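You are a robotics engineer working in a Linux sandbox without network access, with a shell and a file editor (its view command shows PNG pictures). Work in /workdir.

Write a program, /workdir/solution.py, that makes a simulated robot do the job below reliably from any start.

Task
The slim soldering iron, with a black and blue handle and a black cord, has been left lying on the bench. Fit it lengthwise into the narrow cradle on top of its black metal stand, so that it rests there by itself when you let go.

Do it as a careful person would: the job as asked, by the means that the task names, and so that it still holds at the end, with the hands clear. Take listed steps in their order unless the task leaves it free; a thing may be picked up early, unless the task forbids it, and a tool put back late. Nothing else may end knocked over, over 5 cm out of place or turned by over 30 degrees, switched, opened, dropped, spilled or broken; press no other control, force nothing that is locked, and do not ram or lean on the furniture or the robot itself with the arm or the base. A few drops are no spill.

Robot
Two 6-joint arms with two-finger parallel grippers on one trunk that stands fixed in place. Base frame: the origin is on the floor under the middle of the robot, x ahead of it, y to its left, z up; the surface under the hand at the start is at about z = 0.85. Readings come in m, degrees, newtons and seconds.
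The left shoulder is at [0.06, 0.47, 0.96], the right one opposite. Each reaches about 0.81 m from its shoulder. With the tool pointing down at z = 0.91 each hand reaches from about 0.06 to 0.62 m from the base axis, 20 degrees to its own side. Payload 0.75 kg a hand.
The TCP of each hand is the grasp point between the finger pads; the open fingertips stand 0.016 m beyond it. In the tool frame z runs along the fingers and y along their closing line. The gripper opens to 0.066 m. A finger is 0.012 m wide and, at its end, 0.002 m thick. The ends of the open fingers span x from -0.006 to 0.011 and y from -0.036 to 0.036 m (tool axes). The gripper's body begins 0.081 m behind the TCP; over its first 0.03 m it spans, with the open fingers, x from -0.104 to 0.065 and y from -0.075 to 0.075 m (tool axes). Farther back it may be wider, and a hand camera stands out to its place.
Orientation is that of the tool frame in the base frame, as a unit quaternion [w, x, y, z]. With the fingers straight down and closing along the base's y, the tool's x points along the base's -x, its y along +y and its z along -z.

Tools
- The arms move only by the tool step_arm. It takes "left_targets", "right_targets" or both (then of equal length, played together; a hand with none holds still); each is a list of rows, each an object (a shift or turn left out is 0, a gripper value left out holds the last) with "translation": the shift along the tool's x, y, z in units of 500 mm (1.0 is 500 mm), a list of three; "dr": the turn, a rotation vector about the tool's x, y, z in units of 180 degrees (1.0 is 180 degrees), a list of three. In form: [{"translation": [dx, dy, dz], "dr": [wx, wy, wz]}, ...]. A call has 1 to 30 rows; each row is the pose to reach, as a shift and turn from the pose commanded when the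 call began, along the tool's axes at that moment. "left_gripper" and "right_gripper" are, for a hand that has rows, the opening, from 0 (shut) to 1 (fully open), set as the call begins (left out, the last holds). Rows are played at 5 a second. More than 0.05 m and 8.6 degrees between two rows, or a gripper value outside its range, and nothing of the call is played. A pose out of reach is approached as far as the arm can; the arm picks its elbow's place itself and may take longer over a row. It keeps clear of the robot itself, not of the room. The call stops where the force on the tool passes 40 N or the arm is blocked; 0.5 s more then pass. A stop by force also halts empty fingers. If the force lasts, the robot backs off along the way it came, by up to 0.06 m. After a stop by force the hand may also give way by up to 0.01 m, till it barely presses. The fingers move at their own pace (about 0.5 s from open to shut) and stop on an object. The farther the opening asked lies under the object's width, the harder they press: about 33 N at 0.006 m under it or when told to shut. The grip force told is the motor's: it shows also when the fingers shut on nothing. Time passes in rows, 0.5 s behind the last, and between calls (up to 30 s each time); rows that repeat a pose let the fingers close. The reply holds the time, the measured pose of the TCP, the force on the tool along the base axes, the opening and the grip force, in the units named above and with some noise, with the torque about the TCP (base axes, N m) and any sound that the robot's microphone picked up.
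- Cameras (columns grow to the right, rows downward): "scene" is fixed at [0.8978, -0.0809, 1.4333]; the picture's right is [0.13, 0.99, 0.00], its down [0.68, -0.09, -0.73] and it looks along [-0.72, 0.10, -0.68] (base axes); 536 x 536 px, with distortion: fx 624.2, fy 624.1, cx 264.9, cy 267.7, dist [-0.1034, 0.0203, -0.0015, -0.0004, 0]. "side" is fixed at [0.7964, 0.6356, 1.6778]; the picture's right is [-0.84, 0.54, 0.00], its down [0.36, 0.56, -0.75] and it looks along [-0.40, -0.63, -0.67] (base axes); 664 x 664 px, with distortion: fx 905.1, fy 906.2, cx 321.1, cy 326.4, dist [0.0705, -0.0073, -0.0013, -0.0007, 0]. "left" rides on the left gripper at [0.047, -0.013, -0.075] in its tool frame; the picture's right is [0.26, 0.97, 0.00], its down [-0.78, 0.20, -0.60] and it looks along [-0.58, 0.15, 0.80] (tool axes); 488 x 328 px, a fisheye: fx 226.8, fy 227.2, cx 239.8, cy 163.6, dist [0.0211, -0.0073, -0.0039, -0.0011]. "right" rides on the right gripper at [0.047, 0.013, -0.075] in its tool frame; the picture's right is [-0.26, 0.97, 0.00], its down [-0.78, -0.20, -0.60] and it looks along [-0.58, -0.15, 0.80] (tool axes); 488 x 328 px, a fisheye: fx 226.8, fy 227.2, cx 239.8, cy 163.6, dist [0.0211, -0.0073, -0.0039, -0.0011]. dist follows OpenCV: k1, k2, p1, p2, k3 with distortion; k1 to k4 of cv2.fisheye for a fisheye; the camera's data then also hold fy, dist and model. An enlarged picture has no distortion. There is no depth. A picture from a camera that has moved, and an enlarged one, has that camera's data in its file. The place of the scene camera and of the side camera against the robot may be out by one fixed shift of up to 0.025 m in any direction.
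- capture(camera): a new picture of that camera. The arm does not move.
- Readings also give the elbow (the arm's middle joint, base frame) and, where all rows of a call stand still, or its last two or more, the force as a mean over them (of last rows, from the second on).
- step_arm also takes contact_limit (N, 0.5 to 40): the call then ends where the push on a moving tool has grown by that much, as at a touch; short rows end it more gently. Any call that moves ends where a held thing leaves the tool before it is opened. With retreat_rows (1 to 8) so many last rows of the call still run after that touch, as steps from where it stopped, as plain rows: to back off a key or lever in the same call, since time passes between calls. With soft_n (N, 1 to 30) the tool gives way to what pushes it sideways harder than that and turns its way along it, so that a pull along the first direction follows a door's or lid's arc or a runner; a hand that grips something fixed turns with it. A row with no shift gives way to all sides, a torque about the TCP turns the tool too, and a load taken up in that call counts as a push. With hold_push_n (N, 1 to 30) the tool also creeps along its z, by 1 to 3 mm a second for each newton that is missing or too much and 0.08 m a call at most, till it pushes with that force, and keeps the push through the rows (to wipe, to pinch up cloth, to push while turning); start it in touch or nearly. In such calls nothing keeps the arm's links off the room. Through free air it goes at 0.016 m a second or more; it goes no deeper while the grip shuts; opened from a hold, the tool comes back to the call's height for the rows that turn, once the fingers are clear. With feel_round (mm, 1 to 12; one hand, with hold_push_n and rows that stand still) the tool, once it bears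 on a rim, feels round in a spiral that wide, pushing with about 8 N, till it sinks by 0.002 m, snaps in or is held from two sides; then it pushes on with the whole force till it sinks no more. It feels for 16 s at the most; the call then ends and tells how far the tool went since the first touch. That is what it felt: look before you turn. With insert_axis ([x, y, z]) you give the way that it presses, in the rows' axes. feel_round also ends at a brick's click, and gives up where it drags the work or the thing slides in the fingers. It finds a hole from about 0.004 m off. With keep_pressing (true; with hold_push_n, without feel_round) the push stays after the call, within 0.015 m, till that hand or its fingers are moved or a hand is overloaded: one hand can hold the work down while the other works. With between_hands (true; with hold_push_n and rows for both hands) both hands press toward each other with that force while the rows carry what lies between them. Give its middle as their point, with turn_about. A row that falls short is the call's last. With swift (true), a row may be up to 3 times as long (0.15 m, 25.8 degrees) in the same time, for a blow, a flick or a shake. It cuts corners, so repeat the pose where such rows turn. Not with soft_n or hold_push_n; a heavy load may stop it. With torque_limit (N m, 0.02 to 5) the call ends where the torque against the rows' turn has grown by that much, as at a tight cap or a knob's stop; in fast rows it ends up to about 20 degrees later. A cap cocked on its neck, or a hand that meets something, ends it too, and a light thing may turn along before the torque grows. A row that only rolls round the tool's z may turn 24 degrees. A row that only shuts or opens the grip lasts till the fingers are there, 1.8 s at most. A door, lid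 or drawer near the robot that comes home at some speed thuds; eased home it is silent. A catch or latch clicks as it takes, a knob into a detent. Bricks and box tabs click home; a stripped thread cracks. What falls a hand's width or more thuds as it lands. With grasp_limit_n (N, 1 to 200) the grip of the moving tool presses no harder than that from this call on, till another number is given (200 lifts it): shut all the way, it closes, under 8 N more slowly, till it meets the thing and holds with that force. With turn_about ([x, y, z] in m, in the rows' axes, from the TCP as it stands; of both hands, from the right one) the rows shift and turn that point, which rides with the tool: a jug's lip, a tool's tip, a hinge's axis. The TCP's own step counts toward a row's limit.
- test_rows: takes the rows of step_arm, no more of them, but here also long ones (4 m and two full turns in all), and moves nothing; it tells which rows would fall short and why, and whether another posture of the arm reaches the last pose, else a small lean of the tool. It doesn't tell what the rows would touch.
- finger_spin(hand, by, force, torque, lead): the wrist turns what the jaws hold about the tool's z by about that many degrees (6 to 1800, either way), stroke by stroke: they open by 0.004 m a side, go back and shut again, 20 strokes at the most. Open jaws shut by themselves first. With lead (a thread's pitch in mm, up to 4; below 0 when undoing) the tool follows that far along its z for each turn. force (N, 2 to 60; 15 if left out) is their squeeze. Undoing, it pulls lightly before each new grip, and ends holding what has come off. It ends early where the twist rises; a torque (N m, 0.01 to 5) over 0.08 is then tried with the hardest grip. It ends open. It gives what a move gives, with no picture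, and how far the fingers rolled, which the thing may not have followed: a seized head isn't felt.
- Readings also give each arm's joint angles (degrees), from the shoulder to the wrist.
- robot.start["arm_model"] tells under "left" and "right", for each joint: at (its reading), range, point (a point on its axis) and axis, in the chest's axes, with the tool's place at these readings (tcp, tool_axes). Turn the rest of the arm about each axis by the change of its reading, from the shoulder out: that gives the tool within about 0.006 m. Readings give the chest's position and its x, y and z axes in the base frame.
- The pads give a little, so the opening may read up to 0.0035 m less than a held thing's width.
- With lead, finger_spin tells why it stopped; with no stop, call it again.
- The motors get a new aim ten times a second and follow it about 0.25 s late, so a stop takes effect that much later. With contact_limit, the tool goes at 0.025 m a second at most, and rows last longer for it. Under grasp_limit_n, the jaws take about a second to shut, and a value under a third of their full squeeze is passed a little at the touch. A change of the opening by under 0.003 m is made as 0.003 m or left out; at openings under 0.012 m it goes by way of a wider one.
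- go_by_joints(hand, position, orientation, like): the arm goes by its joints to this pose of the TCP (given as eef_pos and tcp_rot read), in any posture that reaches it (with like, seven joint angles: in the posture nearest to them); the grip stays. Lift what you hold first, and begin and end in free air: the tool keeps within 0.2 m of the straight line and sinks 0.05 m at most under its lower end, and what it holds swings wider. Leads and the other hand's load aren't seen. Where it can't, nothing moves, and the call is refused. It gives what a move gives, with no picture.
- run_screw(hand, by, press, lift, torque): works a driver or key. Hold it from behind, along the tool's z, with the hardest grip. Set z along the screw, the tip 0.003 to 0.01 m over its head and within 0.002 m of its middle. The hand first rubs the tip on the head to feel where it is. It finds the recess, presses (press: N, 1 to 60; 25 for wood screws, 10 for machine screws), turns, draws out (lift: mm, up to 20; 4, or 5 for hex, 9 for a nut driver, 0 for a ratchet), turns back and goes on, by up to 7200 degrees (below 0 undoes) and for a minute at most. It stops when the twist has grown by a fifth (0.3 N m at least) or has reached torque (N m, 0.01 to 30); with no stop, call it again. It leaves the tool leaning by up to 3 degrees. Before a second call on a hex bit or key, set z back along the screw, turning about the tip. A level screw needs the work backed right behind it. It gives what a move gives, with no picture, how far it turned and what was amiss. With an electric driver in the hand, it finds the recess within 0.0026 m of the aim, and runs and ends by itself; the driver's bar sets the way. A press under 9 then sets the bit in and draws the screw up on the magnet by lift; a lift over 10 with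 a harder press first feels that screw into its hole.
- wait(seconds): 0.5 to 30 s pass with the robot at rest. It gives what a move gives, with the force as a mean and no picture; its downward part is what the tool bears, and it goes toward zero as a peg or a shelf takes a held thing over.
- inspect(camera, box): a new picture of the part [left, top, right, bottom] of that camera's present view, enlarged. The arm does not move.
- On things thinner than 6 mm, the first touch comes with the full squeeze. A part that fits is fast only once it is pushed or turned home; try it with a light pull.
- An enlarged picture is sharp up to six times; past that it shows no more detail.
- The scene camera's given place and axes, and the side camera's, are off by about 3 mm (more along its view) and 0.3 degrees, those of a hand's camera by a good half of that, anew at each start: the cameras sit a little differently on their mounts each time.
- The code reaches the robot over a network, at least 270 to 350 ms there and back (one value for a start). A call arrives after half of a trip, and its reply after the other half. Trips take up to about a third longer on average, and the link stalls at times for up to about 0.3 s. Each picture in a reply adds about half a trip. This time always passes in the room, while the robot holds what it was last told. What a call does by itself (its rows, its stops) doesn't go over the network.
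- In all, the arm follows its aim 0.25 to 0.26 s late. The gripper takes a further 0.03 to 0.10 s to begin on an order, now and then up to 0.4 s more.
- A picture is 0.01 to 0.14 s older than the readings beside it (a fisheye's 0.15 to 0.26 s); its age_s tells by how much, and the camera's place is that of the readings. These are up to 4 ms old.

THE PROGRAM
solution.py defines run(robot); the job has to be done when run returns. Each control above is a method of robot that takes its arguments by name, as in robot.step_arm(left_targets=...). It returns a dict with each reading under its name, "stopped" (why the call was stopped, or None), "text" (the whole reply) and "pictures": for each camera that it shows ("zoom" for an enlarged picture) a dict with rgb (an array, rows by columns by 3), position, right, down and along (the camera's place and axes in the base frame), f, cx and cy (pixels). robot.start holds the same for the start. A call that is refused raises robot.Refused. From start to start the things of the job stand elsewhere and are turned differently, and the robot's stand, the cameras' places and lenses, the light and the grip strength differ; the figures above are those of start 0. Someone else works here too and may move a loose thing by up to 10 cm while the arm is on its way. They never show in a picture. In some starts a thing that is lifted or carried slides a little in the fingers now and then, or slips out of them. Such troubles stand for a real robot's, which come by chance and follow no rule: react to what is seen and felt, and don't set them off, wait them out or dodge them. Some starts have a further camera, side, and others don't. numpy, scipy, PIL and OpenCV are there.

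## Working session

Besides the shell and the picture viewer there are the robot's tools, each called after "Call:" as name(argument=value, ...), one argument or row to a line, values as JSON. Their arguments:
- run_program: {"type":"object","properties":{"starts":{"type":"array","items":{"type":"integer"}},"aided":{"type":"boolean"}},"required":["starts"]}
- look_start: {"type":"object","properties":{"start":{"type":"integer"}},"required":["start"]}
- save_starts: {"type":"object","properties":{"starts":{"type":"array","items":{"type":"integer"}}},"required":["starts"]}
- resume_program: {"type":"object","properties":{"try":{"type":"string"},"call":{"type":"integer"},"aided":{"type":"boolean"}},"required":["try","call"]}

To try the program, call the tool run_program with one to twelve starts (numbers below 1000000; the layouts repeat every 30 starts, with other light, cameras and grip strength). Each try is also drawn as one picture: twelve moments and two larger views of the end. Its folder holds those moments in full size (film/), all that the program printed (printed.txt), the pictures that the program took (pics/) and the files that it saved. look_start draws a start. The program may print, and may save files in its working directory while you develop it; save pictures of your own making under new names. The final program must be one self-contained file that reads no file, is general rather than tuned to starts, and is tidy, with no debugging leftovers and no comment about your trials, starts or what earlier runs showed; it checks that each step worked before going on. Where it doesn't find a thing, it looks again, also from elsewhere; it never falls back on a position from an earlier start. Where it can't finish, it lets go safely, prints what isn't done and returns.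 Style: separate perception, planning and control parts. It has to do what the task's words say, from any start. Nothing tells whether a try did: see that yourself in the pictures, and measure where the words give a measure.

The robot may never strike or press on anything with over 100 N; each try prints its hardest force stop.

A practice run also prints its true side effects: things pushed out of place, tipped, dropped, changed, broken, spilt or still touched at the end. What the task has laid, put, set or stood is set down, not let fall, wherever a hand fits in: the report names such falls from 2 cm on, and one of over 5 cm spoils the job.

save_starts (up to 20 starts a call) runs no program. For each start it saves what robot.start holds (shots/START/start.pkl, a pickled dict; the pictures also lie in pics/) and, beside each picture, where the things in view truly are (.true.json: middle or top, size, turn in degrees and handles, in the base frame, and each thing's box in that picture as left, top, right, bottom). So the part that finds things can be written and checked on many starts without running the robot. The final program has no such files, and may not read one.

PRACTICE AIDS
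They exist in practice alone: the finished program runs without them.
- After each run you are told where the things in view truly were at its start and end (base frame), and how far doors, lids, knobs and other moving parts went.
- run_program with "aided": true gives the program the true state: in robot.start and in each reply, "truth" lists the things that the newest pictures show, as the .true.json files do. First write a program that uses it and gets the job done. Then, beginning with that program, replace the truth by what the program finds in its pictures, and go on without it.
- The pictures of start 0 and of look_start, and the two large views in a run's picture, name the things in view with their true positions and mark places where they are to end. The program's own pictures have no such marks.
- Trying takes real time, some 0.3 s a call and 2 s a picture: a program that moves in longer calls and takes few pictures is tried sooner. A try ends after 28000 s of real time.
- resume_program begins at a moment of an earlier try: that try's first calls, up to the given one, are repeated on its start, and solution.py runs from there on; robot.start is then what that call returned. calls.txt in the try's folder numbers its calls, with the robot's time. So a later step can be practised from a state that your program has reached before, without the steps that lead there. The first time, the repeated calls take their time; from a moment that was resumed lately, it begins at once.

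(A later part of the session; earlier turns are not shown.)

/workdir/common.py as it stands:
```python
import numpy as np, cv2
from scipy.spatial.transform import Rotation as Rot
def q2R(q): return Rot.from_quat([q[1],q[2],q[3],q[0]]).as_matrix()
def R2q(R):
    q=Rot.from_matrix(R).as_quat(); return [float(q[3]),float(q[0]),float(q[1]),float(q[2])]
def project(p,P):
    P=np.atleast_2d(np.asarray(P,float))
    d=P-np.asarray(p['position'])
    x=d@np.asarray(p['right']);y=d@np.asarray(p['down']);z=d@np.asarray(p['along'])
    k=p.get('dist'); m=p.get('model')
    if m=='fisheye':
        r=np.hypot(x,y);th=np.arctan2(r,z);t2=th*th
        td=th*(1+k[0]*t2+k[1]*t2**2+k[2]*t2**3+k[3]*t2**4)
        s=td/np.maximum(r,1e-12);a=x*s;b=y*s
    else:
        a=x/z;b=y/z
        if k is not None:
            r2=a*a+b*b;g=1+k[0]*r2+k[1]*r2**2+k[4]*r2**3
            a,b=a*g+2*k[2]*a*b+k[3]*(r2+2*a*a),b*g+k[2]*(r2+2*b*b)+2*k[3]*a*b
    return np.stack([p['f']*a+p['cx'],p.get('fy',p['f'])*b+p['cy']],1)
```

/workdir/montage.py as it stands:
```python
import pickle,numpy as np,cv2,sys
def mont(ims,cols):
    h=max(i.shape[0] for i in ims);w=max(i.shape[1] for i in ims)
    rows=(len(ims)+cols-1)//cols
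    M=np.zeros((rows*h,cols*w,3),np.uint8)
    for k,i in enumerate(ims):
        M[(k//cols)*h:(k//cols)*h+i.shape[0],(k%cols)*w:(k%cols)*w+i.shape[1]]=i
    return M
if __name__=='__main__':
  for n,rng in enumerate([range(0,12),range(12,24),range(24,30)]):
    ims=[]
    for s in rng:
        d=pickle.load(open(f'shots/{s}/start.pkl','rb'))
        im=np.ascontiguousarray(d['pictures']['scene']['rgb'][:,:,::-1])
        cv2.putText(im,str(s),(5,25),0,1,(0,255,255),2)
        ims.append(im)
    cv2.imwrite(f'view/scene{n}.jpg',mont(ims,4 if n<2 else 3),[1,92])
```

```bash
cd /workdir; cat >> common.py <<'E'

def pose(R=None,p=None):
    T=np.eye(4)
    if R is not None: T[:3,:3]=R
    if p is not None: T[:3,3]=p
    return T
def rv(v): return Rot.from_rotvec(v).as_matrix()
def grip_R(yaw,pitch,roll,side=1):
    """iron axis a (to tip) at heading yaw; pitch>0: fingers point toward the tail; roll about a"""
    a=np.array([np.cos(yaw),np.sin(yaw),0]); z=np.array([0,0,-1.])
    x=a*side; y=np.cross(z,x); R=np.stack([x,y,z],1)
    b=np.cross(z,a)
    return rv(a*roll)@rv(-b*pitch)@R
class Arm:
    def __init__(s,robot,hand):
        s.robot,s.hand=robot,hand; s.last=robot.start
    @property
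    def T(s): return pose(q2R(s.last[s.hand+'_tcp_rot']),s.last[s.hand+'_eef_pos'])
    def go(s,T,step=0.02,turn=6,hold=0,grip=None,**kw):
        M=s.T; D=np.linalg.inv(M)@T
        t=D[:3,3]; w=Rot.from_matrix(D[:3,:3]).as_rotvec()
        n=max(1,int(np.ceil(max(np.linalg.norm(t)/step,np.degrees(np.linalg.norm(w))/turn))))
        n=min(n,30-hold)
        rows=[{'translation':list(t*k/n/0.5),'dr':list(w*k/n/np.pi)} for k in list(range(1,n+1))+[n]*hold]
        a={s.hand+'_targets':rows}
        if grip is not None: a[s.hand+'_gripper']=grip
        s.last=s.robot.step_arm(**a,**kw)
        return s.err(T)
    def err(s,T):
        M=s.T
        return np.r_[(M[:3,3]-T[:3,3])*1000,np.degrees(Rot.from_matrix(M[:3,:3]@T[:3,:3].T).as_rotvec())].round(1)
def truth(r): return {t['name']:t for t in r['truth']}
def zoom(robot,cam,p,c,half):
    uv=project(p,c)[0]; h=half*p['f']/np.linalg.norm(np.array(c)-p['position'])
    H,W=p['rgb'].shape[:2]
    b=[int(max(0,uv[0]-h)),int(max(0,uv[1]-h)),int(min(W,uv[0]+h)),int(min(H,uv[1]+h))]
    return robot.inspect(camera=cam,box=b)['pictures']['zoom']
E
cat common.py > solution.py; cat >> solution.py <<'E'
import pickle
def run(robot):
    s=robot.start; T=truth(s); out={'start':s,'looks':[]}
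    for cam in ('scene','side'):
        p=s['pictures'][cam]
        for name,half in (('iron stand',0.105),('soldering iron',0.11)):
            try: out[cam,name]=zoom(robot,cam,p,T[name]['centre'],half)
            except Exception as e: print(e)
    A=Arm(robot,'right'); c=np.array(T['iron cradle']['top'])
    for dz,pitch,roll,side,grip in [(0.13,20,-15,1,1.0),(0.07,20,-15,1,0.2),(0.07,5,-30,1,0.2),(0.12,0,-30,1,0.2),(0.07,30,-5,1,0.2)]:
        G=pose(grip_R(-np.pi/2,np.radians(pitch),np.radians(roll),side),c+[0,0,dz])
        print('target',G[:3,3],G[:3,2].round(2))
        for k in range(4):
            e=A.go(G,grip=grip); print(e,A.last['stopped'],A.last['right_ft_force'],A.last['right_joint angles'],A.last['time_s'])
        r=robot.capture(camera='right')
        out['looks'].append({'T':A.T,'q':A.last['right_joint angles'],'w':A.last['right_gripper_width'],'right':r['pictures']['right'],'scene':zoom(robot,'scene',s['pictures']['scene'],c+[0,0,dz/2],0.13)})
    pickle.dump(out,open('data.pkl','wb'))
E
```

```text
(no output)
```

Call:
run_program(
  starts=[0,1,7,24],
  aided=true,
)

```text
start 0: the program ran to its end; ended at 32 s after 34 calls; force stops 0; side effects: none; picture: runs/004_start0/film.png
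truly, at the start (base frame, m): soldering iron middle [0.511, 0.036, 0.859], turned -34.0 degrees; iron cradle top [0.48, -0.086, 0.886], turned -90.0 degrees; scrap tin middle [0.35, 0.35, 0.87], turned -90.0 degrees; iron stand middle [0.48, -0.117, 0.876], turned -90.0 degrees; reset button middle [0.615, 0.233, 0.867], slid to -0.0 (shut 0.0, open 0.002); new carbon filter middle [0.39, -0.388, 0.856], turned 0.0 degrees; iron cord middle [0.685, 0.162, 0.872]
truly, at the end (base frame, m): soldering iron middle [0.511, 0.036, 0.859], turned -34.0 degrees; iron cradle top [0.48, -0.086, 0.886], turned -90.0 degrees; iron stand middle [0.48, -0.117, 0.876], turned -90.0 degrees; probe cable middle [0.639, -0.228, 0.852]; oscilloscope probe middle [0.726, -0.16, 0.855], turned 0.0 degrees; scrap tin middle [0.35, 0.35, 0.87], turned -90.0 degrees; new carbon filter middle [0.39, -0.388, 0.856], turned 0.0 degrees; soldering mat middle [0.752, 0.021, 0.852], turned -90.0 degrees; iron cord middle [0.685, 0.162, 0.872]; flux brush middle [0.648, -0.36, 0.86], turned 0.0 degrees; reset button middle [0.615, 0.233, 0.867], slid to -0.0 (shut 0.0, open 0.002); pliers middle [0.631, -0.423, 0.858], turned 0.0 degrees; cross screwdriver middle [0.64, -0.475, 0.865], turned 0.0 degrees; brass wool pot middle [0.905, -0.035, 0.867], turned -90.0 degrees
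truly, parts that move: reset button slides from 0 (shut) to 2 (open) mm: -0 at the start, -0 to -0 on the way, -0 at the end
target [ 0.48  -0.086  1.016] [-0.24  0.34 -0.91]
[-7.4 -1.4  3.4 -0.4  0.2 -2.6] None [-9.7, -5.3, -1.5] [34.4, 53.3, 0.0, 15.2, 26.1, 109.1, -41.1] 5.9
[-7.6 -1.5  0.9 -0.6  0.5 -2.5] None [-9.4, -5.4, -0.8] [34.4, 53.8, 0.0, 14.8, 26.1, 109.5, -41.2] 7.2
[-6.7 -1.1  1.  -0.3 -0.1 -1.7] None [1.5, 2.0, 1.7] [34.3, 54.3, 0.0, 13.7, 26.2, 109.8, -41.9] 8.2
[-5.  -1.2 -9.8 -0.6  0.7 -1.2] None [2.1, 2.6, -2.5] [34.2, 56.2, 0.0, 12.2, 26.4, 110.4, -42.2] 9.4
target [ 0.48  -0.086  0.956] [-0.24  0.34 -0.91]
[ 0.3 -0.2 -7.4 -0.3  0.7 -0.1] None [27.4, 19.9, 3.9] [33.9, 50.0, 0.0, 35.7, 25.0, 95.2, -51.1] 11.9
[-0.5 -1.4 -6.8 -0.5  0.6 -0.2] None [0.5, 0.5, -7.7] [33.9, 49.5, 0.0, 36.5, 24.8, 94.9, -51.2] 12.9
[ 0.4 -1.4 -0.1 -0.2 -0.1  0.1] None [-0.2, -0.2, -7.7] [33.9, 49.1, 0.0, 35.8, 24.7, 95.3, -51.3] 13.9
[ 1.2 -0.3  8.1  0.3 -0.8  0.2] None [-7.9, -5.1, -7.2] [33.9, 49.0, 0.0, 34.6, 24.8, 95.8, -51.2] 14.9
target [ 0.48  -0.086  0.956] [-0.5   0.09 -0.86]
[ -3.1  -1.5  16.7  11.4 -12.5  -4.6] None [-7.9, -4.7, 0.1] [34.3, 58.5, 0.0, 14.3, 25.5, 109.6, -45.2] 17.1
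[ -1.4  -0.2  24.   12.5 -13.9  -4.4] None [-7.8, -6.4, -0.1] [34.3, 56.9, 0.0, 16.0, 25.3, 108.0, -46.2] 18.1
[ -2.9  -1.2  19.8  11.9 -13.2  -4.5] None [3.8, 1.8, 3.7] [34.3, 57.1, 0.0, 16.4, 25.3, 108.4, -46.0] 19.1
[ -4.1  -2.3  10.3  10.9 -12.   -4.1] None [3.7, 2.2, 0.2] [34.3, 60.0, 0.0, 12.7, 25.6, 110.7, -45.3] 20.1
target [ 0.48  -0.086  1.006] [-0.5  -0.   -0.87]
[ -3.5  -1.9 -42.   15.5 -11.8  -6.3] None [3.7, 1.6, -1.8] [34.3, 60.0, 0.0, 13.0, 25.6, 110.4, -45.3] 22.1
[ -4.   -2.6 -35.9  15.8 -12.2  -6.1] None [-6.6, -4.4, -1.6] [34.3, 58.3, 0.0, 15.2, 25.3, 109.5, -46.0] 23.1
[ -4.9  -3.6 -32.6  15.7 -12.4  -6.1] None [-7.4, -6.9, -1.7] [34.3, 57.8, 0.0, 15.4, 25.2, 109.8, -45.9] 24.1
[ -5.4  -3.7 -33.1  15.6 -12.2  -6.1] None [3.7, 3.2, 1.8] [34.3, 57.5, 0.0, 16.2, 25.2, 109.5, -46.0] 25.2
target [ 0.48  -0.086  0.956] [-0.08  0.5  -0.86]
[  0.8   1.  -17.6  -1.6   1.4   0.7] None [20.6, 13.0, -0.3] [33.3, 38.1, 0.0, 60.8, 28.4, 72.0, -62.3] 27.7
[-0.1  0.3  4.9  0.6 -0.5 -0.2] None [19.4, 13.0, 1.5] [33.1, 34.8, 0.0, 62.9, 29.5, 70.5, -62.6] 28.7
[-1.3 -1.1  1.5  0.3 -0.2 -0.2] None [5.7, 4.1, -3.4] [33.1, 34.7, 0.0, 63.5, 29.4, 70.3, -62.7] 29.7
[-1.2 -0.8  4.1  0.4 -0.2 -0.1] None [-9.3, -6.8, -5.9] [33.1, 34.7, 0.0, 63.1, 29.3, 70.7, -62.6] 30.7

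start 1: the program ran to its end; ended at 32 s after 34 calls; force stops 0; side effects: none; picture: runs/004_start1/film.png
truly, at the start (base frame, m): soldering iron middle [0.628, 0.104, 0.859], turned -51.0 degrees; iron cradle top [0.53, -0.036, 0.886], turned -90.0 degrees; scrap tin middle [0.4, 0.4, 0.87], turned -90.0 degrees; iron stand middle [0.53, -0.067, 0.876], turned -90.0 degrees; new carbon filter middle [0.44, -0.338, 0.856], turned 0.0 degrees; reset button middle [0.665, 0.283, 0.867], slid to -0.0 (shut 0.0, open 0.002); board power switch middle [0.666, 0.433, 0.873], slid to 0.0 (shut 0.0, open 0.005); iron cord middle [0.755, 0.222, 0.869]
truly, at the end (base frame, m): soldering iron middle [0.628, 0.104, 0.859], turned -51.0 degrees; iron cradle top [0.53, -0.036, 0.886], turned -90.0 degrees; iron stand middle [0.53, -0.067, 0.876], turned -90.0 degrees; probe cable middle [0.688, -0.178, 0.852]; scrap tin middle [0.4, 0.4, 0.87], turned -90.0 degrees; oscilloscope probe middle [0.776, -0.11, 0.855], turned 0.0 degrees; new carbon filter middle [0.44, -0.338, 0.856], turned 0.0 degrees; soldering mat middle [0.802, 0.071, 0.852], turned -90.0 degrees; flux brush middle [0.698, -0.31, 0.86], turned 0.0 degrees; iron cord middle [0.755, 0.222, 0.869]; reset button middle [0.665, 0.283, 0.867], slid to -0.0 (shut 0.0, open 0.002); pliers middle [0.681, -0.373, 0.858], turned 0.0 degrees; board power switch middle [0.666, 0.433, 0.873], slid to 0.0 (shut 0.0, open 0.005); cross screwdriver middle [0.69, -0.425, 0.865], turned 0.0 degrees
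truly, parts that move: reset button slides from 0 (shut) to 2 (open) mm: -0 at the start, -0 to -0 on the way, -0 at the end; board power switch slides from 0 (shut) to 5 (open) mm: 0 at the start, 0 to 0 on the way, 0 at the end
target [ 0.53  -0.036  1.016] [-0.24  0.34 -0.91]
[-88.2 -19.6  30.1  -9.3   1.1 -29.4] None [-6.9, -5.5, -0.8] [41.8, 50.3, 0.0, 13.7, 16.8, 108.6, -8.8] 5.1
[-87.4 -19.9  29.5  -8.9   1.3 -28.9] None [-5.4, -4.1, 0.9] [41.6, 50.6, 0.0, 13.3, 17.2, 108.7, -9.2] 6.2
[-86.6 -20.6  29.6  -8.8   1.3 -28.5] None [-2.7, -0.8, 3.4] [41.4, 50.6, 0.0, 13.5, 17.4, 108.6, -9.8] 7.3
[-85.9 -20.4  29.2  -8.5   1.  -27.6] None [-2.3, -1.9, 3.7] [41.3, 50.6, 0.0, 13.5, 17.4, 108.5, -10.9] 8.4
target [ 0.53  -0.036  0.956] [-0.24  0.34 -0.91]
[-80.6 -20.6  79.6  -7.9   0.9 -25.6] None [0.4, 1.2, 3.6] [40.7, 50.6, 0.0, 15.6, 18.0, 106.8, -13.9] 10.8
[-78.4 -20.4  75.9  -7.9   1.  -24.9] None [-7.3, -5.5, -0.8] [40.5, 51.8, 0.0, 14.1, 18.3, 107.3, -14.5] 11.9
[-76.  -20.1  72.3  -7.5   1.  -24.2] None [-5.5, -2.6, 1.2] [40.3, 52.9, 0.0, 12.7, 18.7, 107.6, -15.3] 13.0
[-73.2 -20.6  68.6  -7.    0.6 -22.4] None [-3.4, -2.7, 3.2] [39.9, 53.2, 0.0, 12.9, 19.0, 107.2, -17.5] 14.0
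target [ 0.53  -0.036  0.956] [-0.5   0.09 -0.86]
[-72.9 -20.5  68.2   4.1 -17.  -26.7] None [-2.9, -1.0, 3.6] [39.8, 53.3, 0.0, 12.9, 19.3, 107.1, -17.9] 16.3
[-72.  -20.4  54.4   3.2 -16.2 -26.5] None [7.7, 6.0, 2.4] [39.7, 53.0, 0.0, 16.2, 19.2, 105.5, -18.7] 17.4
[-71.9 -20.5  52.5   3.1 -16.1 -26. ] None [8.1, 5.7, 2.1] [39.7, 53.0, 0.0, 16.6, 19.2, 105.4, -19.3] 18.5
[-71.8 -22.2  62.2   4.  -16.6 -25.8] None [-8.1, -6.2, -1.5] [39.6, 53.1, 0.0, 14.5, 19.4, 106.5, -19.2] 19.8
target [ 0.53  -0.036  1.006] [-0.5  -0.   -0.87]
[-71.7 -22.4  11.7   8.5 -17.5 -27.8] None [0.8, 1.9, 4.3] [39.6, 53.1, 0.0, 14.6, 19.5, 106.5, -19.2] 21.9
[-71.7 -22.8   7.    8.2 -17.  -27.3] None [1.3, 2.2, 2.7] [39.5, 53.1, 0.0, 15.6, 19.6, 106.2, -19.8] 22.9
[-71.6 -22.9   6.8   8.2 -16.9 -27.3] None [1.9, 2.5, 2.4] [39.4, 53.1, 0.0, 15.6, 19.6, 106.2, -19.8] 23.9
[-72.  -23.4   6.8   8.2 -17.  -27. ] None [-8.4, -5.7, -3.7] [39.4, 53.1, 0.0, 15.6, 19.6, 106.4, -20.1] 25.0
target [ 0.53  -0.036  0.956] [-0.08  0.5  -0.86]
[-30.5 -11.4  25.4  -6.2   5.2  -7.5] None [-0.2, 0.9, 5.0] [36.5, 59.7, 0.0, 10.4, 23.3, 98.7, -37.3] 27.5
[-21.5  -7.7  18.2  -3.9   3.1  -4.7] None [-1.4, 0.2, 3.8] [35.9, 61.0, 0.0, 9.8, 24.5, 96.3, -41.5] 28.8
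[-16.1  -7.5   9.2  -2.9   2.6  -3.6] None [3.5, 2.7, 6.2] [35.4, 62.5, 0.0, 8.7, 25.1, 95.6, -43.4] 29.8
[-14.6  -5.9   8.4  -2.5   2.   -3.1] None [5.8, 4.1, 7.2] [35.4, 63.1, 0.0, 7.8, 25.3, 95.4, -44.0] 30.9

start 7: the program ran to its end; ended at 34 s after 34 calls; force stops 0; side effects: none; picture: runs/004_start7/film.png
truly, at the start (base frame, m): soldering iron middle [0.449, 0.029, 0.859], turned -135.0 degrees; iron cradle top [0.48, -0.136, 0.886], turned -90.0 degrees; scrap tin middle [0.35, 0.3, 0.87], turned -90.0 degrees; iron stand middle [0.48, -0.167, 0.876], turned -90.0 degrees; new carbon filter middle [0.39, -0.438, 0.856], turned 0.0 degrees; reset button middle [0.615, 0.183, 0.867], slid to -0.0 (shut 0.0, open 0.002); probe cable middle [0.639, -0.278, 0.852]
truly, at the end (base frame, m): soldering iron middle [0.449, 0.029, 0.859], turned -135.0 degrees; iron cradle top [0.48, -0.136, 0.886], turned -90.0 degrees; iron stand middle [0.48, -0.167, 0.876], turned -90.0 degrees; probe cable middle [0.639, -0.278, 0.852]; scrap tin middle [0.35, 0.3, 0.87], turned -90.0 degrees; new carbon filter middle [0.39, -0.438, 0.856], turned 0.0 degrees; soldering mat middle [0.752, -0.029, 0.852], turned -90.0 degrees; iron cord middle [0.705, 0.109, 0.875]; reset button middle [0.615, 0.183, 0.867], slid to -0.0 (shut 0.0, open 0.002); brass wool pot middle [0.905, -0.085, 0.867], turned -90.0 degrees
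truly, parts that move: reset button slides from 0 (shut) to 2 (open) mm: -0 at the start, -0 to -0 on the way, -0 at the end
target [ 0.48  -0.136  1.016] [-0.24  0.34 -0.91]
[ 1.4 -1.2  3.2 -0.2 -0.1 -0.2] None [-21.5, -10.2, -8.1] [29.4, 41.8, 0.0, 37.3, 25.1, 102.3, -52.7] 6.3
[ 0.9 -0.4 -2.  -0.   0.3  0.1] None [10.6, 5.6, 6.9] [29.4, 41.9, 0.0, 38.3, 25.3, 101.7, -53.2] 7.4
[ 0.7 -0.1 -6.4 -0.1  0.7 -0. ] None [0.1, -0.9, -1.2] [29.4, 41.9, 0.0, 39.1, 25.4, 101.2, -53.2] 8.5
[ 0.4 -0.3 -8.4 -0.2  0.8 -0.3] None [25.1, 13.6, 5.9] [29.5, 41.9, 0.0, 39.5, 25.3, 101.0, -53.2] 9.5
target [ 0.48  -0.136  0.956] [-0.24  0.34 -0.91]
[ 1.1  2.6 -3.4 -0.3  0.5  0.4] None [27.7, 15.3, 2.4] [29.7, 41.6, 0.0, 50.5, 24.6, 91.3, -58.1] 12.1
[-0.8  0.8  0.  -0.2 -0.2 -0. ] None [27.5, 15.3, 4.0] [29.8, 40.1, 0.0, 52.5, 24.4, 90.0, -58.2] 13.3
[-1.7  0.2  0.4 -0.1 -0.2  0.1] None [25.9, 14.7, 3.3] [29.7, 39.7, 0.0, 53.1, 24.4, 89.8, -58.4] 14.4
[-1.3  0.1  1.1  0.3 -0.1  0. ] None [9.3, 5.8, -2.1] [29.6, 39.6, 0.0, 53.2, 24.8, 89.7, -58.6] 15.5
target [ 0.48  -0.136  0.956] [-0.5   0.09 -0.86]
[ 1.3 -1.6 20.6  7.2 -8.3 -2.7] None [-13.6, -8.4, -2.4] [30.3, 56.7, 0.0, 17.2, 24.5, 116.4, -48.9] 17.9
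[ 1.8 -1.9 19.3  7.  -8.1 -2.4] None [0.8, -0.8, 1.5] [30.3, 58.9, 0.0, 13.1, 24.8, 118.5, -48.3] 19.0
[ 0.5 -2.5 16.9  6.7 -7.6 -2.4] None [-10.7, -6.9, -0.9] [30.3, 58.0, 0.0, 15.5, 24.6, 117.7, -48.8] 20.2
[-1.2 -3.4 13.9  6.1 -6.8 -2.4] None [-6.4, -3.2, 1.3] [30.4, 59.3, 0.0, 13.7, 24.9, 119.1, -47.9] 21.2
target [ 0.48  -0.136  1.006] [-0.5  -0.   -0.87]
[ -2.   -3.4 -34.9  10.7  -6.8  -4.4] None [-10.3, -6.1, -0.4] [30.4, 58.4, 0.0, 15.3, 24.7, 118.5, -48.5] 23.4
[ -1.3  -3.1 -32.8  10.5  -7.3  -4.3] None [0.5, -0.2, 1.9] [30.5, 59.0, 0.0, 13.5, 24.5, 119.2, -48.1] 24.4
[ -2.8  -4.4 -34.3  10.2  -6.8  -4.2] None [-9.3, -5.1, -0.5] [30.5, 58.4, 0.0, 15.0, 24.3, 119.0, -48.5] 25.4
[ -3.1  -5.  -34.9   9.7  -6.7  -3.9] None [1.7, 0.0, -0.1] [30.6, 59.7, 0.0, 12.5, 24.2, 120.5, -48.0] 26.5
target [ 0.48  -0.136  0.956] [-0.08  0.5  -0.86]
[ -1.    1.5 -17.3  -1.3   1.6   0.5] None [20.7, 12.1, 0.1] [28.6, 31.9, 0.0, 71.6, 30.0, 70.2, -68.9] 29.7
[-1.6  0.8  0.   0.4  0.2  0. ] None [21.2, 10.9, 1.0] [28.3, 29.6, 0.0, 72.7, 30.8, 69.6, -69.3] 30.9
[-1.  -0.6 -0.2  0.1 -0.  -0.2] None [9.6, 4.3, -2.9] [28.3, 29.5, 0.0, 72.9, 30.6, 69.3, -69.1] 32.0
[ 0.1 -1.3  0.7  0.1 -0.1 -0.3] None [-2.9, -0.5, -6.9] [28.2, 29.4, 0.0, 72.7, 30.5, 69.4, -69.1] 33.0

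start 24: the program ran to its end; ended at 32 s after 34 calls; force stops 0; side effects: none; picture: runs/004_start24/film.png
truly, at the start (base frame, m): soldering iron middle [0.5, 0.146, 0.859], turned -109.0 degrees; iron cradle top [0.48, -0.036, 0.886], turned -90.0 degrees; iron stand middle [0.48, -0.067, 0.876], turned -90.0 degrees; scrap tin middle [0.35, 0.4, 0.87], turned -90.0 degrees; new carbon filter middle [0.39, -0.338, 0.856], turned 0.0 degrees; reset button middle [0.615, 0.283, 0.867], slid to -0.0 (shut 0.0, open 0.002); probe cable middle [0.638, -0.178, 0.852]
truly, at the end (base frame, m): soldering iron middle [0.5, 0.146, 0.859], turned -109.0 degrees; iron cradle top [0.48, -0.036, 0.886], turned -90.0 degrees; iron stand middle [0.48, -0.067, 0.876], turned -90.0 degrees; probe cable middle [0.638, -0.178, 0.852]; oscilloscope probe middle [0.726, -0.11, 0.855], turned 0.0 degrees; soldering mat middle [0.752, 0.071, 0.852], turned -90.0 degrees; new carbon filter middle [0.39, -0.338, 0.856], turned 0.0 degrees; scrap tin middle [0.35, 0.4, 0.87], turned -90.0 degrees; reset button middle [0.615, 0.283, 0.867], slid to -0.0 (shut 0.0, open 0.002); iron cord middle [0.722, 0.227, 0.88]; solder wick spool middle [0.8, -0.205, 0.854], turned -90.0 degrees; brass wool pot middle [0.905, 0.015, 0.867], turned -90.0 degrees
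truly, parts that move: reset button slides from 0 (shut) to 2 (open) mm: -0 at the start, -0 to -0 on the way, -0 at the end
target [ 0.48  -0.036  1.016] [-0.24  0.34 -0.91]
[-44.9  -4.9  19.   -5.8   0.8 -19.5] None [-13.9, -10.8, -4.7] [42.2, 50.0, 0.0, 17.4, 19.9, 105.3, -18.4] 5.4
[-43.5  -6.   17.4  -5.6   0.8 -18.5] None [-10.0, -7.7, -2.3] [42.0, 50.8, 0.0, 16.2, 20.2, 106.0, -19.4] 6.5
[-42.6  -6.   16.3  -5.5   0.7 -17.9] None [-5.0, -4.5, 0.1] [41.9, 52.3, 0.0, 13.4, 20.5, 107.3, -19.7] 7.5
[-41.5  -6.8  15.2  -5.4   0.5 -17.1] None [-5.1, -4.4, 0.8] [41.7, 52.7, 0.0, 12.9, 20.6, 107.6, -20.5] 8.6
target [ 0.48  -0.036  0.956] [-0.24  0.34 -0.91]
[-31.8  -5.9  55.5  -3.7   0.6 -12.8] None [-6.4, -3.8, 0.3] [40.6, 54.5, 0.0, 13.9, 22.2, 105.6, -26.3] 11.3
[-28.3  -6.4  37.6  -4.1   1.2 -11.2] None [9.1, 7.1, 1.5] [40.2, 54.6, 0.0, 17.3, 22.5, 103.7, -29.3] 12.5
[-24.9  -5.5  40.8  -2.7   0.   -9.4] None [-5.0, -4.1, 0.0] [39.9, 56.5, 0.0, 13.1, 23.0, 104.9, -30.8] 13.5
[-22.3  -5.9  32.5  -2.2   0.1  -7.7] None [1.3, 1.9, 1.5] [39.5, 57.1, 0.0, 13.5, 23.5, 104.5, -33.0] 14.6
target [ 0.48  -0.036  0.956] [-0.5   0.09 -0.86]
[-22.4  -6.2  31.6  10.6 -15.7 -13. ] None [-6.5, -4.3, 0.3] [39.5, 57.1, 0.0, 13.8, 23.5, 104.4, -33.2] 16.7
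[-23.3  -6.8  22.    9.9 -14.8 -12.5] None [7.3, 5.4, 2.5] [39.5, 57.2, 0.0, 15.4, 23.5, 103.9, -33.7] 17.7
[-22.5  -7.1  21.6   9.8 -14.8 -12.6] None [1.6, 2.3, -0.9] [39.4, 57.2, 0.0, 15.5, 23.5, 103.9, -33.7] 18.8
[-22.5  -7.1  21.7   9.8 -14.8 -12.7] None [2.4, 2.1, -0.8] [39.4, 57.2, 0.0, 15.5, 23.5, 103.9, -33.7] 19.8
target [ 0.48  -0.036  1.006] [-0.5  -0.   -0.87]
[-22.5  -7.3 -28.2  14.4 -15.1 -14.6] None [1.3, 1.4, -1.2] [39.4, 57.2, 0.0, 15.5, 23.6, 104.0, -33.7] 21.9
[-22.5  -7.3 -28.2  14.4 -15.1 -14.6] None [1.2, 1.0, -1.1] [39.4, 57.2, 0.0, 15.5, 23.6, 104.0, -33.7] 22.9
[-22.4  -7.4 -28.1  14.4 -15.1 -14.6] None [0.6, 1.6, -0.6] [39.4, 57.2, 0.0, 15.5, 23.6, 104.0, -33.7] 24.0
[-22.9  -8.4 -28.   14.4 -14.9 -14.2] None [-4.5, -2.4, -3.2] [39.3, 57.1, 0.0, 15.5, 23.6, 104.2, -33.9] 25.0
target [ 0.48  -0.036  0.956] [-0.08  0.5  -0.86]
[ -1.3  -1.  -12.1  -1.4   1.2   0.4] None [24.7, 19.6, 1.5] [37.6, 44.6, 0.0, 48.0, 26.9, 75.2, -55.2] 27.5
[-0.6  0.  -0.3  0.3 -0.2 -0.1] None [24.4, 19.3, 3.0] [37.5, 42.7, 0.0, 49.7, 27.6, 73.4, -55.8] 28.8
[-0.3 -0.8  1.1  0.5 -0.4 -0. ] None [-5.6, -4.1, -7.7] [37.4, 42.6, 0.0, 49.7, 27.6, 73.5, -56.0] 29.8
[ 0.  -0.7  5.2  0.4 -0.4  0. ] None [-11.0, -8.0, -6.4] [37.4, 42.6, 0.0, 48.9, 27.5, 74.1, -55.7] 30.9
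```

```bash
cd /workdir; python3 -c "
from montage import *
ims=[]
for s,k in ((7,0),(7,4),(24,4),(0,1)):
    d=pickle.load(open(f'runs/004_start{s}/data.pkl','rb'))['looks'][k]
    a=cv2.resize(d['right']['rgb'][:,:,::-1],None,fx=1.4,fy=1.4,interpolation=cv2.INTER_CUBIC); b=d['scene']['rgb'][:,:,::-1]
    ims.append(np.hstack([a,cv2.resize(b,(a.shape[0],a.shape[0]))]))
ims=[(255*(i/255.)**0.7).astype(np.uint8) for i in ims]
cv2.imwrite('view/z.jpg',mont(ims,2),[1,90])"
```

```text
(no output)
```

View /workdir/view/z.jpg

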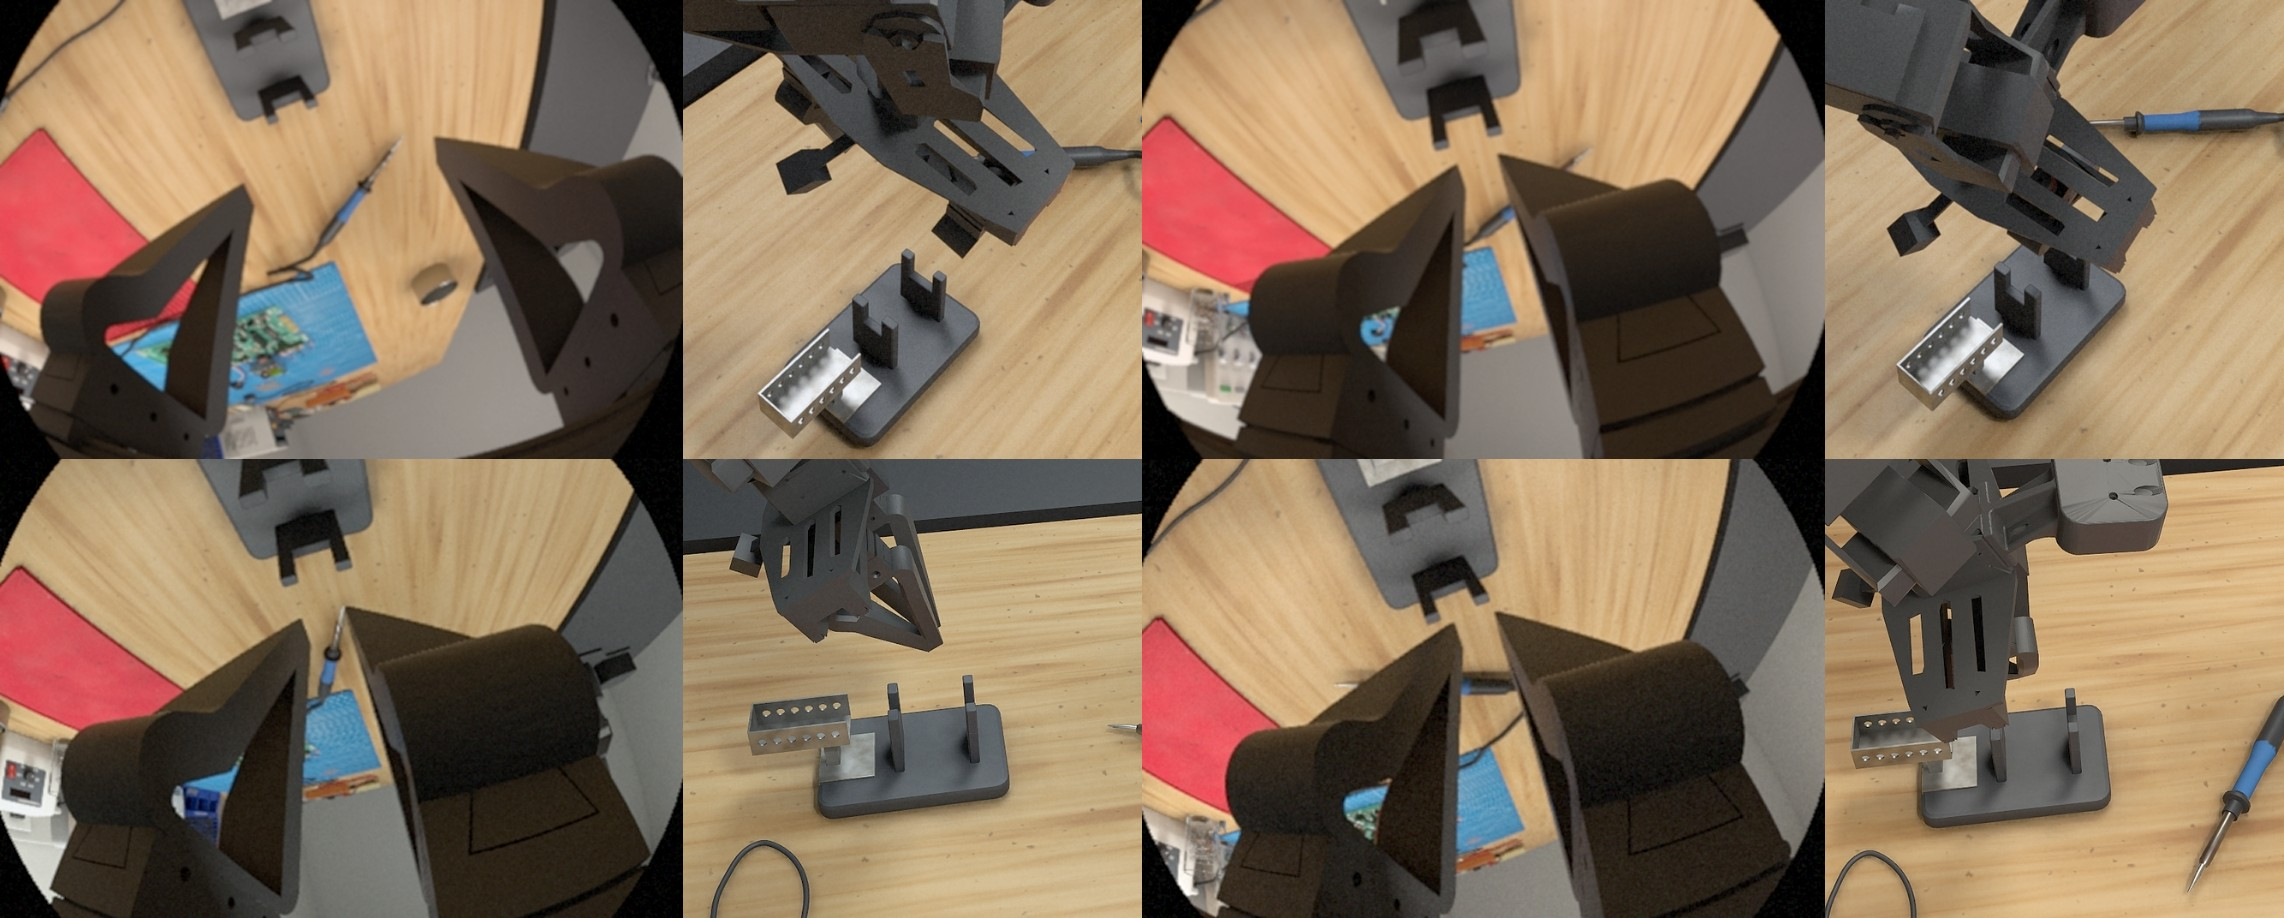

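```bash
cd /workdir; cat > fitdims.py <<'E'
import pickle,numpy as np,cv2
from common import *
from scipy.ndimage import map_coordinates
from scipy.optimize import least_squares
from montage import mont
D=dict(bx0=-40.5,bx1=59.5,bw=36,bh=11.5,br=9,ch=1.5,f1=22,f0=-22,ft=2.7,fw=15,nw=9,n1=36,n0=36,h1=53,h0=53,t0=48,t1=102.5,tw=12.5,tz0=35,tz1=52,p0=36,p1=59,pw=18,ph=13)
def boxes(d):
    B=[(d['bx0']+3,d['bx1']-3,-d['bw']+3,d['bw']-3,0,d['bh'])]
    for f,n,h in ((d['f1'],d['n1'],d['h1']),(d['f0'],d['n0'],d['h0'])):
        B+=[(f-d['ft'],f+d['ft'],-d['fw'],d['fw'],d['bh'],n),(f-d['ft'],f+d['ft'],d['nw'],d['fw'],n,h),(f-d['ft'],f+d['ft'],-d['fw'],-d['nw'],n,h)]
    B+=[(d['t0'],d['t1'],-d['tw'],d['tw'],d['tz0'],d['tz0']+1),(d['t0'],d['t1'],-d['tw'],-d['tw']+1,d['tz0'],d['tz1']),(d['t0'],d['t1'],d['tw']-1,d['tw'],d['tz0'],d['tz1']),(d['t1']-1,d['t1'],-d['tw'],d['tw'],d['tz0'],d['tz1'])]
    return np.array(B)
def ring(d,inset,z):
    r=d['br']-inset;P=[]
    for cx,cy,a0 in ((d['bx1']-d['br'],d['bw']-d['br'],0),(d['bx0']+d['br'],d['bw']-d['br'],90),(d['bx0']+d['br'],-d['bw']+d['br'],180),(d['bx1']-d['br'],-d['bw']+d['br'],270)):
        for a in np.radians(a0+np.arange(0,91,30)): P.append((cx+r*np.cos(a),cy+r*np.sin(a),z))
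    return P+P[:1]
def lines(d):
    L=[]
    def poly(P,tag=0):
        for a,b in zip(P[:-1],P[1:]): L.append((a,b,tag))
    poly(ring(d,0,0.0),1);poly(ring(d,0,d['bh']-d['ch']),2);poly(ring(d,d['ch'],d['bh']),3)
    for f,n,h in ((d['f1'],d['n1'],d['h1']),(d['f0'],d['n0'],d['h0'])):
        U=[(-d['fw'],d['bh']),(-d['fw'],h),(-d['nw'],h),(-d['nw'],n),(d['nw'],n),(d['nw'],h),(d['fw'],h),(d['fw'],d['bh']),(-d['fw'],d['bh'])]
        for x in (f-d['ft'],f+d['ft']): poly([(x,y,z) for y,z in U])
        for y,z in U[:-1]: poly([(f-d['ft'],y,z),(f+d['ft'],y,z)])
    w=d['tw']
    for z in (d['tz0'],d['tz1']): poly([(d['t0'],-w,z),(d['t1'],-w,z),(d['t1'],w,z),(d['t0'],w,z)])
    poly([(d['t0'],-w,d['tz0']),(d['t0'],w,d['tz0'])])
    for x in (d['t0'],d['t1']):
        for y in (-w,w): poly([(x,y,d['tz0']),(x,y,d['tz1'])])
    poly([(d['p0'],-d['pw'],d['ph']),(d['p1'],-d['pw'],d['ph']),(d['p1'],d['pw'],d['ph']),(d['p0'],d['pw'],d['ph']),(d['p0'],-d['pw'],d['ph'])],4)
    return L
NS=[max(1,int(np.linalg.norm(np.subtract(a,b))/2)) for a,b,_ in lines(D)]
def samples(d):
    P=[];T=[];G=[]
    for (a,b,g),n in zip(lines(d),NS):
        a=np.array(a,float);b=np.array(b,float)
        t=(np.arange(n)+.5)/n;P.append(a+t[:,None]*(b-a));T.append(np.tile((b-a)/np.linalg.norm(b-a),(n,1)));G+=[g]*n
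    return np.vstack(P),np.vstack(T),np.array(G)
def visible(P,c,B):
    d=c-P;ok=np.ones(len(P),bool)
    for b in B:
        lo=b[0::2]+.15;hi=b[1::2]-.15
        t0=(lo-P)/d;t1=(hi-P)/d
        a=np.minimum(t0,t1).max(1);e=np.maximum(t0,t1).min(1)
        ok&=~((a<e)&(e>0))
    return ok
V=[]
for s in (0,1,7,24):
    d=pickle.load(open(f'runs/004_start{s}/data.pkl','rb'));T=truth(d['start'])
    for cam in ('scene','side'):
        if (cam,'iron stand') in d:
            p=d[cam,'iron stand'];c=np.array(T['iron cradle']['top']);c[2]=.85
            V.append(dict(p=p,c=c,x=np.zeros(6),s=s,im=cv2.GaussianBlur(np.sqrt(p['rgb'].astype(np.float32)),(0,0),0.9)))
R0=rv([0,0,-np.pi/2])
def proj(v,P,x): return project(v['p'],(P/1000)@(rv(x[3:]/100)@R0).T+v['c']+x[:3]/1000)
def vis(v,d):
    P,T,G=samples(d);c=R0.T@(v['p']['position']-v['c']-v['x'][:3]/1000)*1000
    ok=visible(P,c,boxes(d));out=np.cross(T,[0,0,1]);face=((c-P)*out).sum(1)>0
    ok&=~((G==1)&~face)
    ok&=~((G==2)&~face)
    return ok
def overlay(v,d):
    P,T,G=samples(d);uv=proj(v,P[vis(v,d)],v['x']);k=1000/v['p']['rgb'].shape[0]
    im=cv2.resize((255*(v['p']['rgb'][:,:,::-1]/255.)**.6).astype(np.uint8),None,fx=k,fy=k,interpolation=cv2.INTER_CUBIC)
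    for u in (uv+.5)*k-.5: cv2.circle(im,(int(u[0]*16),int(u[1]*16)),20,(0,255,0),-1,cv2.LINE_AA,4)
    lo=np.maximum((uv.min(0)*k-20).astype(int),0);hi=(uv.max(0)*k+20).astype(int)
    return im[lo[1]:hi[1],lo[0]:hi[0]]
if __name__=='__main__':
  for v in V:
    P,T,G=samples(D);ok=vis(v,D);uv=proj(v,P[ok],v['x']);t=proj(v,P[ok]+T[ok],v['x'])-uv;t/=np.linalg.norm(t,axis=1)[:,None]
    g=cv2.GaussianBlur(v['im'].sum(2),(0,0),2);gx=cv2.Sobel(g,cv2.CV_32F,1,0);gy=cv2.Sobel(g,cv2.CV_32F,0,1);H=g.shape[0]
    best=(0,)
    for a in range(-100,101,2):
        for b in range(-100,101,2):
            q=np.clip((uv+[a,b]).astype(int),0,H-1);sc=np.minimum(abs(gx[q[:,1],q[:,0]]*t[:,1]-gy[q[:,1],q[:,0]]*t[:,0]),10).sum()
            if sc>best[0]: best=(sc,a,b)
    p=v['p'];z=(v['c']-p['position'])@p['along'];v['x'][:3]=(best[1]*p['right']+best[2]*p['down'])*z/p['f']*1000
  keys=[k for k in D if k not in('bw','ch')]
  for it,(rng,free) in enumerate([(10,0),(8,0),(6,0),(7,1),(6,1),(5,1),(4,1),(3,1),(3,1),(2,1)]):
    P,T,G=samples(D);obs=[]
    for v in V:
        ok=vis(v,D);uv=proj(v,P,v['x']);t=proj(v,P+T,v['x'])-uv;t/=np.linalg.norm(t,axis=1)[:,None];n=np.c_[t[:,1],-t[:,0]]
        o=np.arange(-rng,rng+.01,.25);Q=uv[:,None]+o[None,:,None]*n[:,None]
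        pr=sum(np.stack([map_coordinates(v['im'][:,:,c],[Q[...,1]+e*t[:,1:],Q[...,0]+e*t[:,:1]],order=1) for c in range(3)],-1) for e in(-2,0,2))/3
        g=np.linalg.norm(np.gradient(pr,axis=1),axis=2)*4;j=(g*(1-.5*(o/rng)**2)).argmax(1);m=g[np.arange(len(j)),j]
        ok&=(m>.25)&(j>0)&(j<len(o)-1);obs.append((ok,n[ok],(uv+o[j][:,None]*n)[ok],np.minimum(m[ok],1)))
    x0=np.r_[np.concatenate([v['x'] for v in V]),[D[k] for k in keys]if free else []]
    def res(x):
        d=dict(D)
        if free: d.update(zip(keys,x[6*len(V):]))
        P=samples(d)[0];r=[]
        for i,(v,(ok,n,q,w)) in enumerate(zip(V,obs)): r+=[((proj(v,P[ok],x[6*i:6*i+6])-q)*n).sum(1)*w,x[6*i+3:6*i+6]*2]
        if free: r+=[(x[6*len(V):]-x0[6*len(V):])*.3,[(d['f0']+d['f1'])*10,(d['t1']-d['bx0']-143)*2]]
        return np.concatenate(r)
    x=least_squares(res,x0,loss='cauchy',f_scale=rng/4,max_nfev=8).x
    for i,v in enumerate(V): v['x']=x[6*i:6*i+6]
    if free: D.update(zip(keys,x[6*len(V):]))
  print({k:round(float(a),2) for k,a in D.items()})
  for v in V: print(v['s'],v['x'].round(2))
  cv2.imwrite('view/z.jpg',mont([overlay(V[i],D) for i in (0,1,2,4)],2),[1,92])
E
time python3 fitdims.py
```

```text
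{'bx0': -41.76, 'bx1': 61.59, 'bw': 36.0, 'bh': 8.38, 'br': 9.81, 'ch': 1.5, 'f1': 21.65, 'f0': -21.65, 'ft': 2.86, 'fw': 15.53, 'nw': 6.88, 'n1': 34.54, 'n0': 32.7, 'h1': 49.3, 'h0': 49.27, 't0': 47.5, 't1': 100.23, 'tw': 12.06, 'tz0': 31.3, 'tz1': 47.69, 'p0': 35.67, 'p1': 55.34, 'pw': 17.81, 'ph': 10.66}
0 [ 11.16 -15.69  13.46  -0.55   0.08  -0.06]
0 [13.24 -8.4  12.93 -0.52  0.6   0.59]
1 [-17.8   -0.65  19.86  -0.87  -1.05  -0.06]
1 [-12.43  10.01   8.97  -0.44   0.84   0.59]
7 [  4.6  -14.55  13.7    1.92   0.41  -0.44]
7 [ 2.7  -6.66 16.49 -0.09  1.43  0.39]
24 [ 4.23  6.87 14.91  0.14  0.18 -0.39]
24 [-11.18   2.16  20.38  -0.42   2.16  -0.15]
real	0m18.317s
user	0m24.925s
sys	0m0.439s
```

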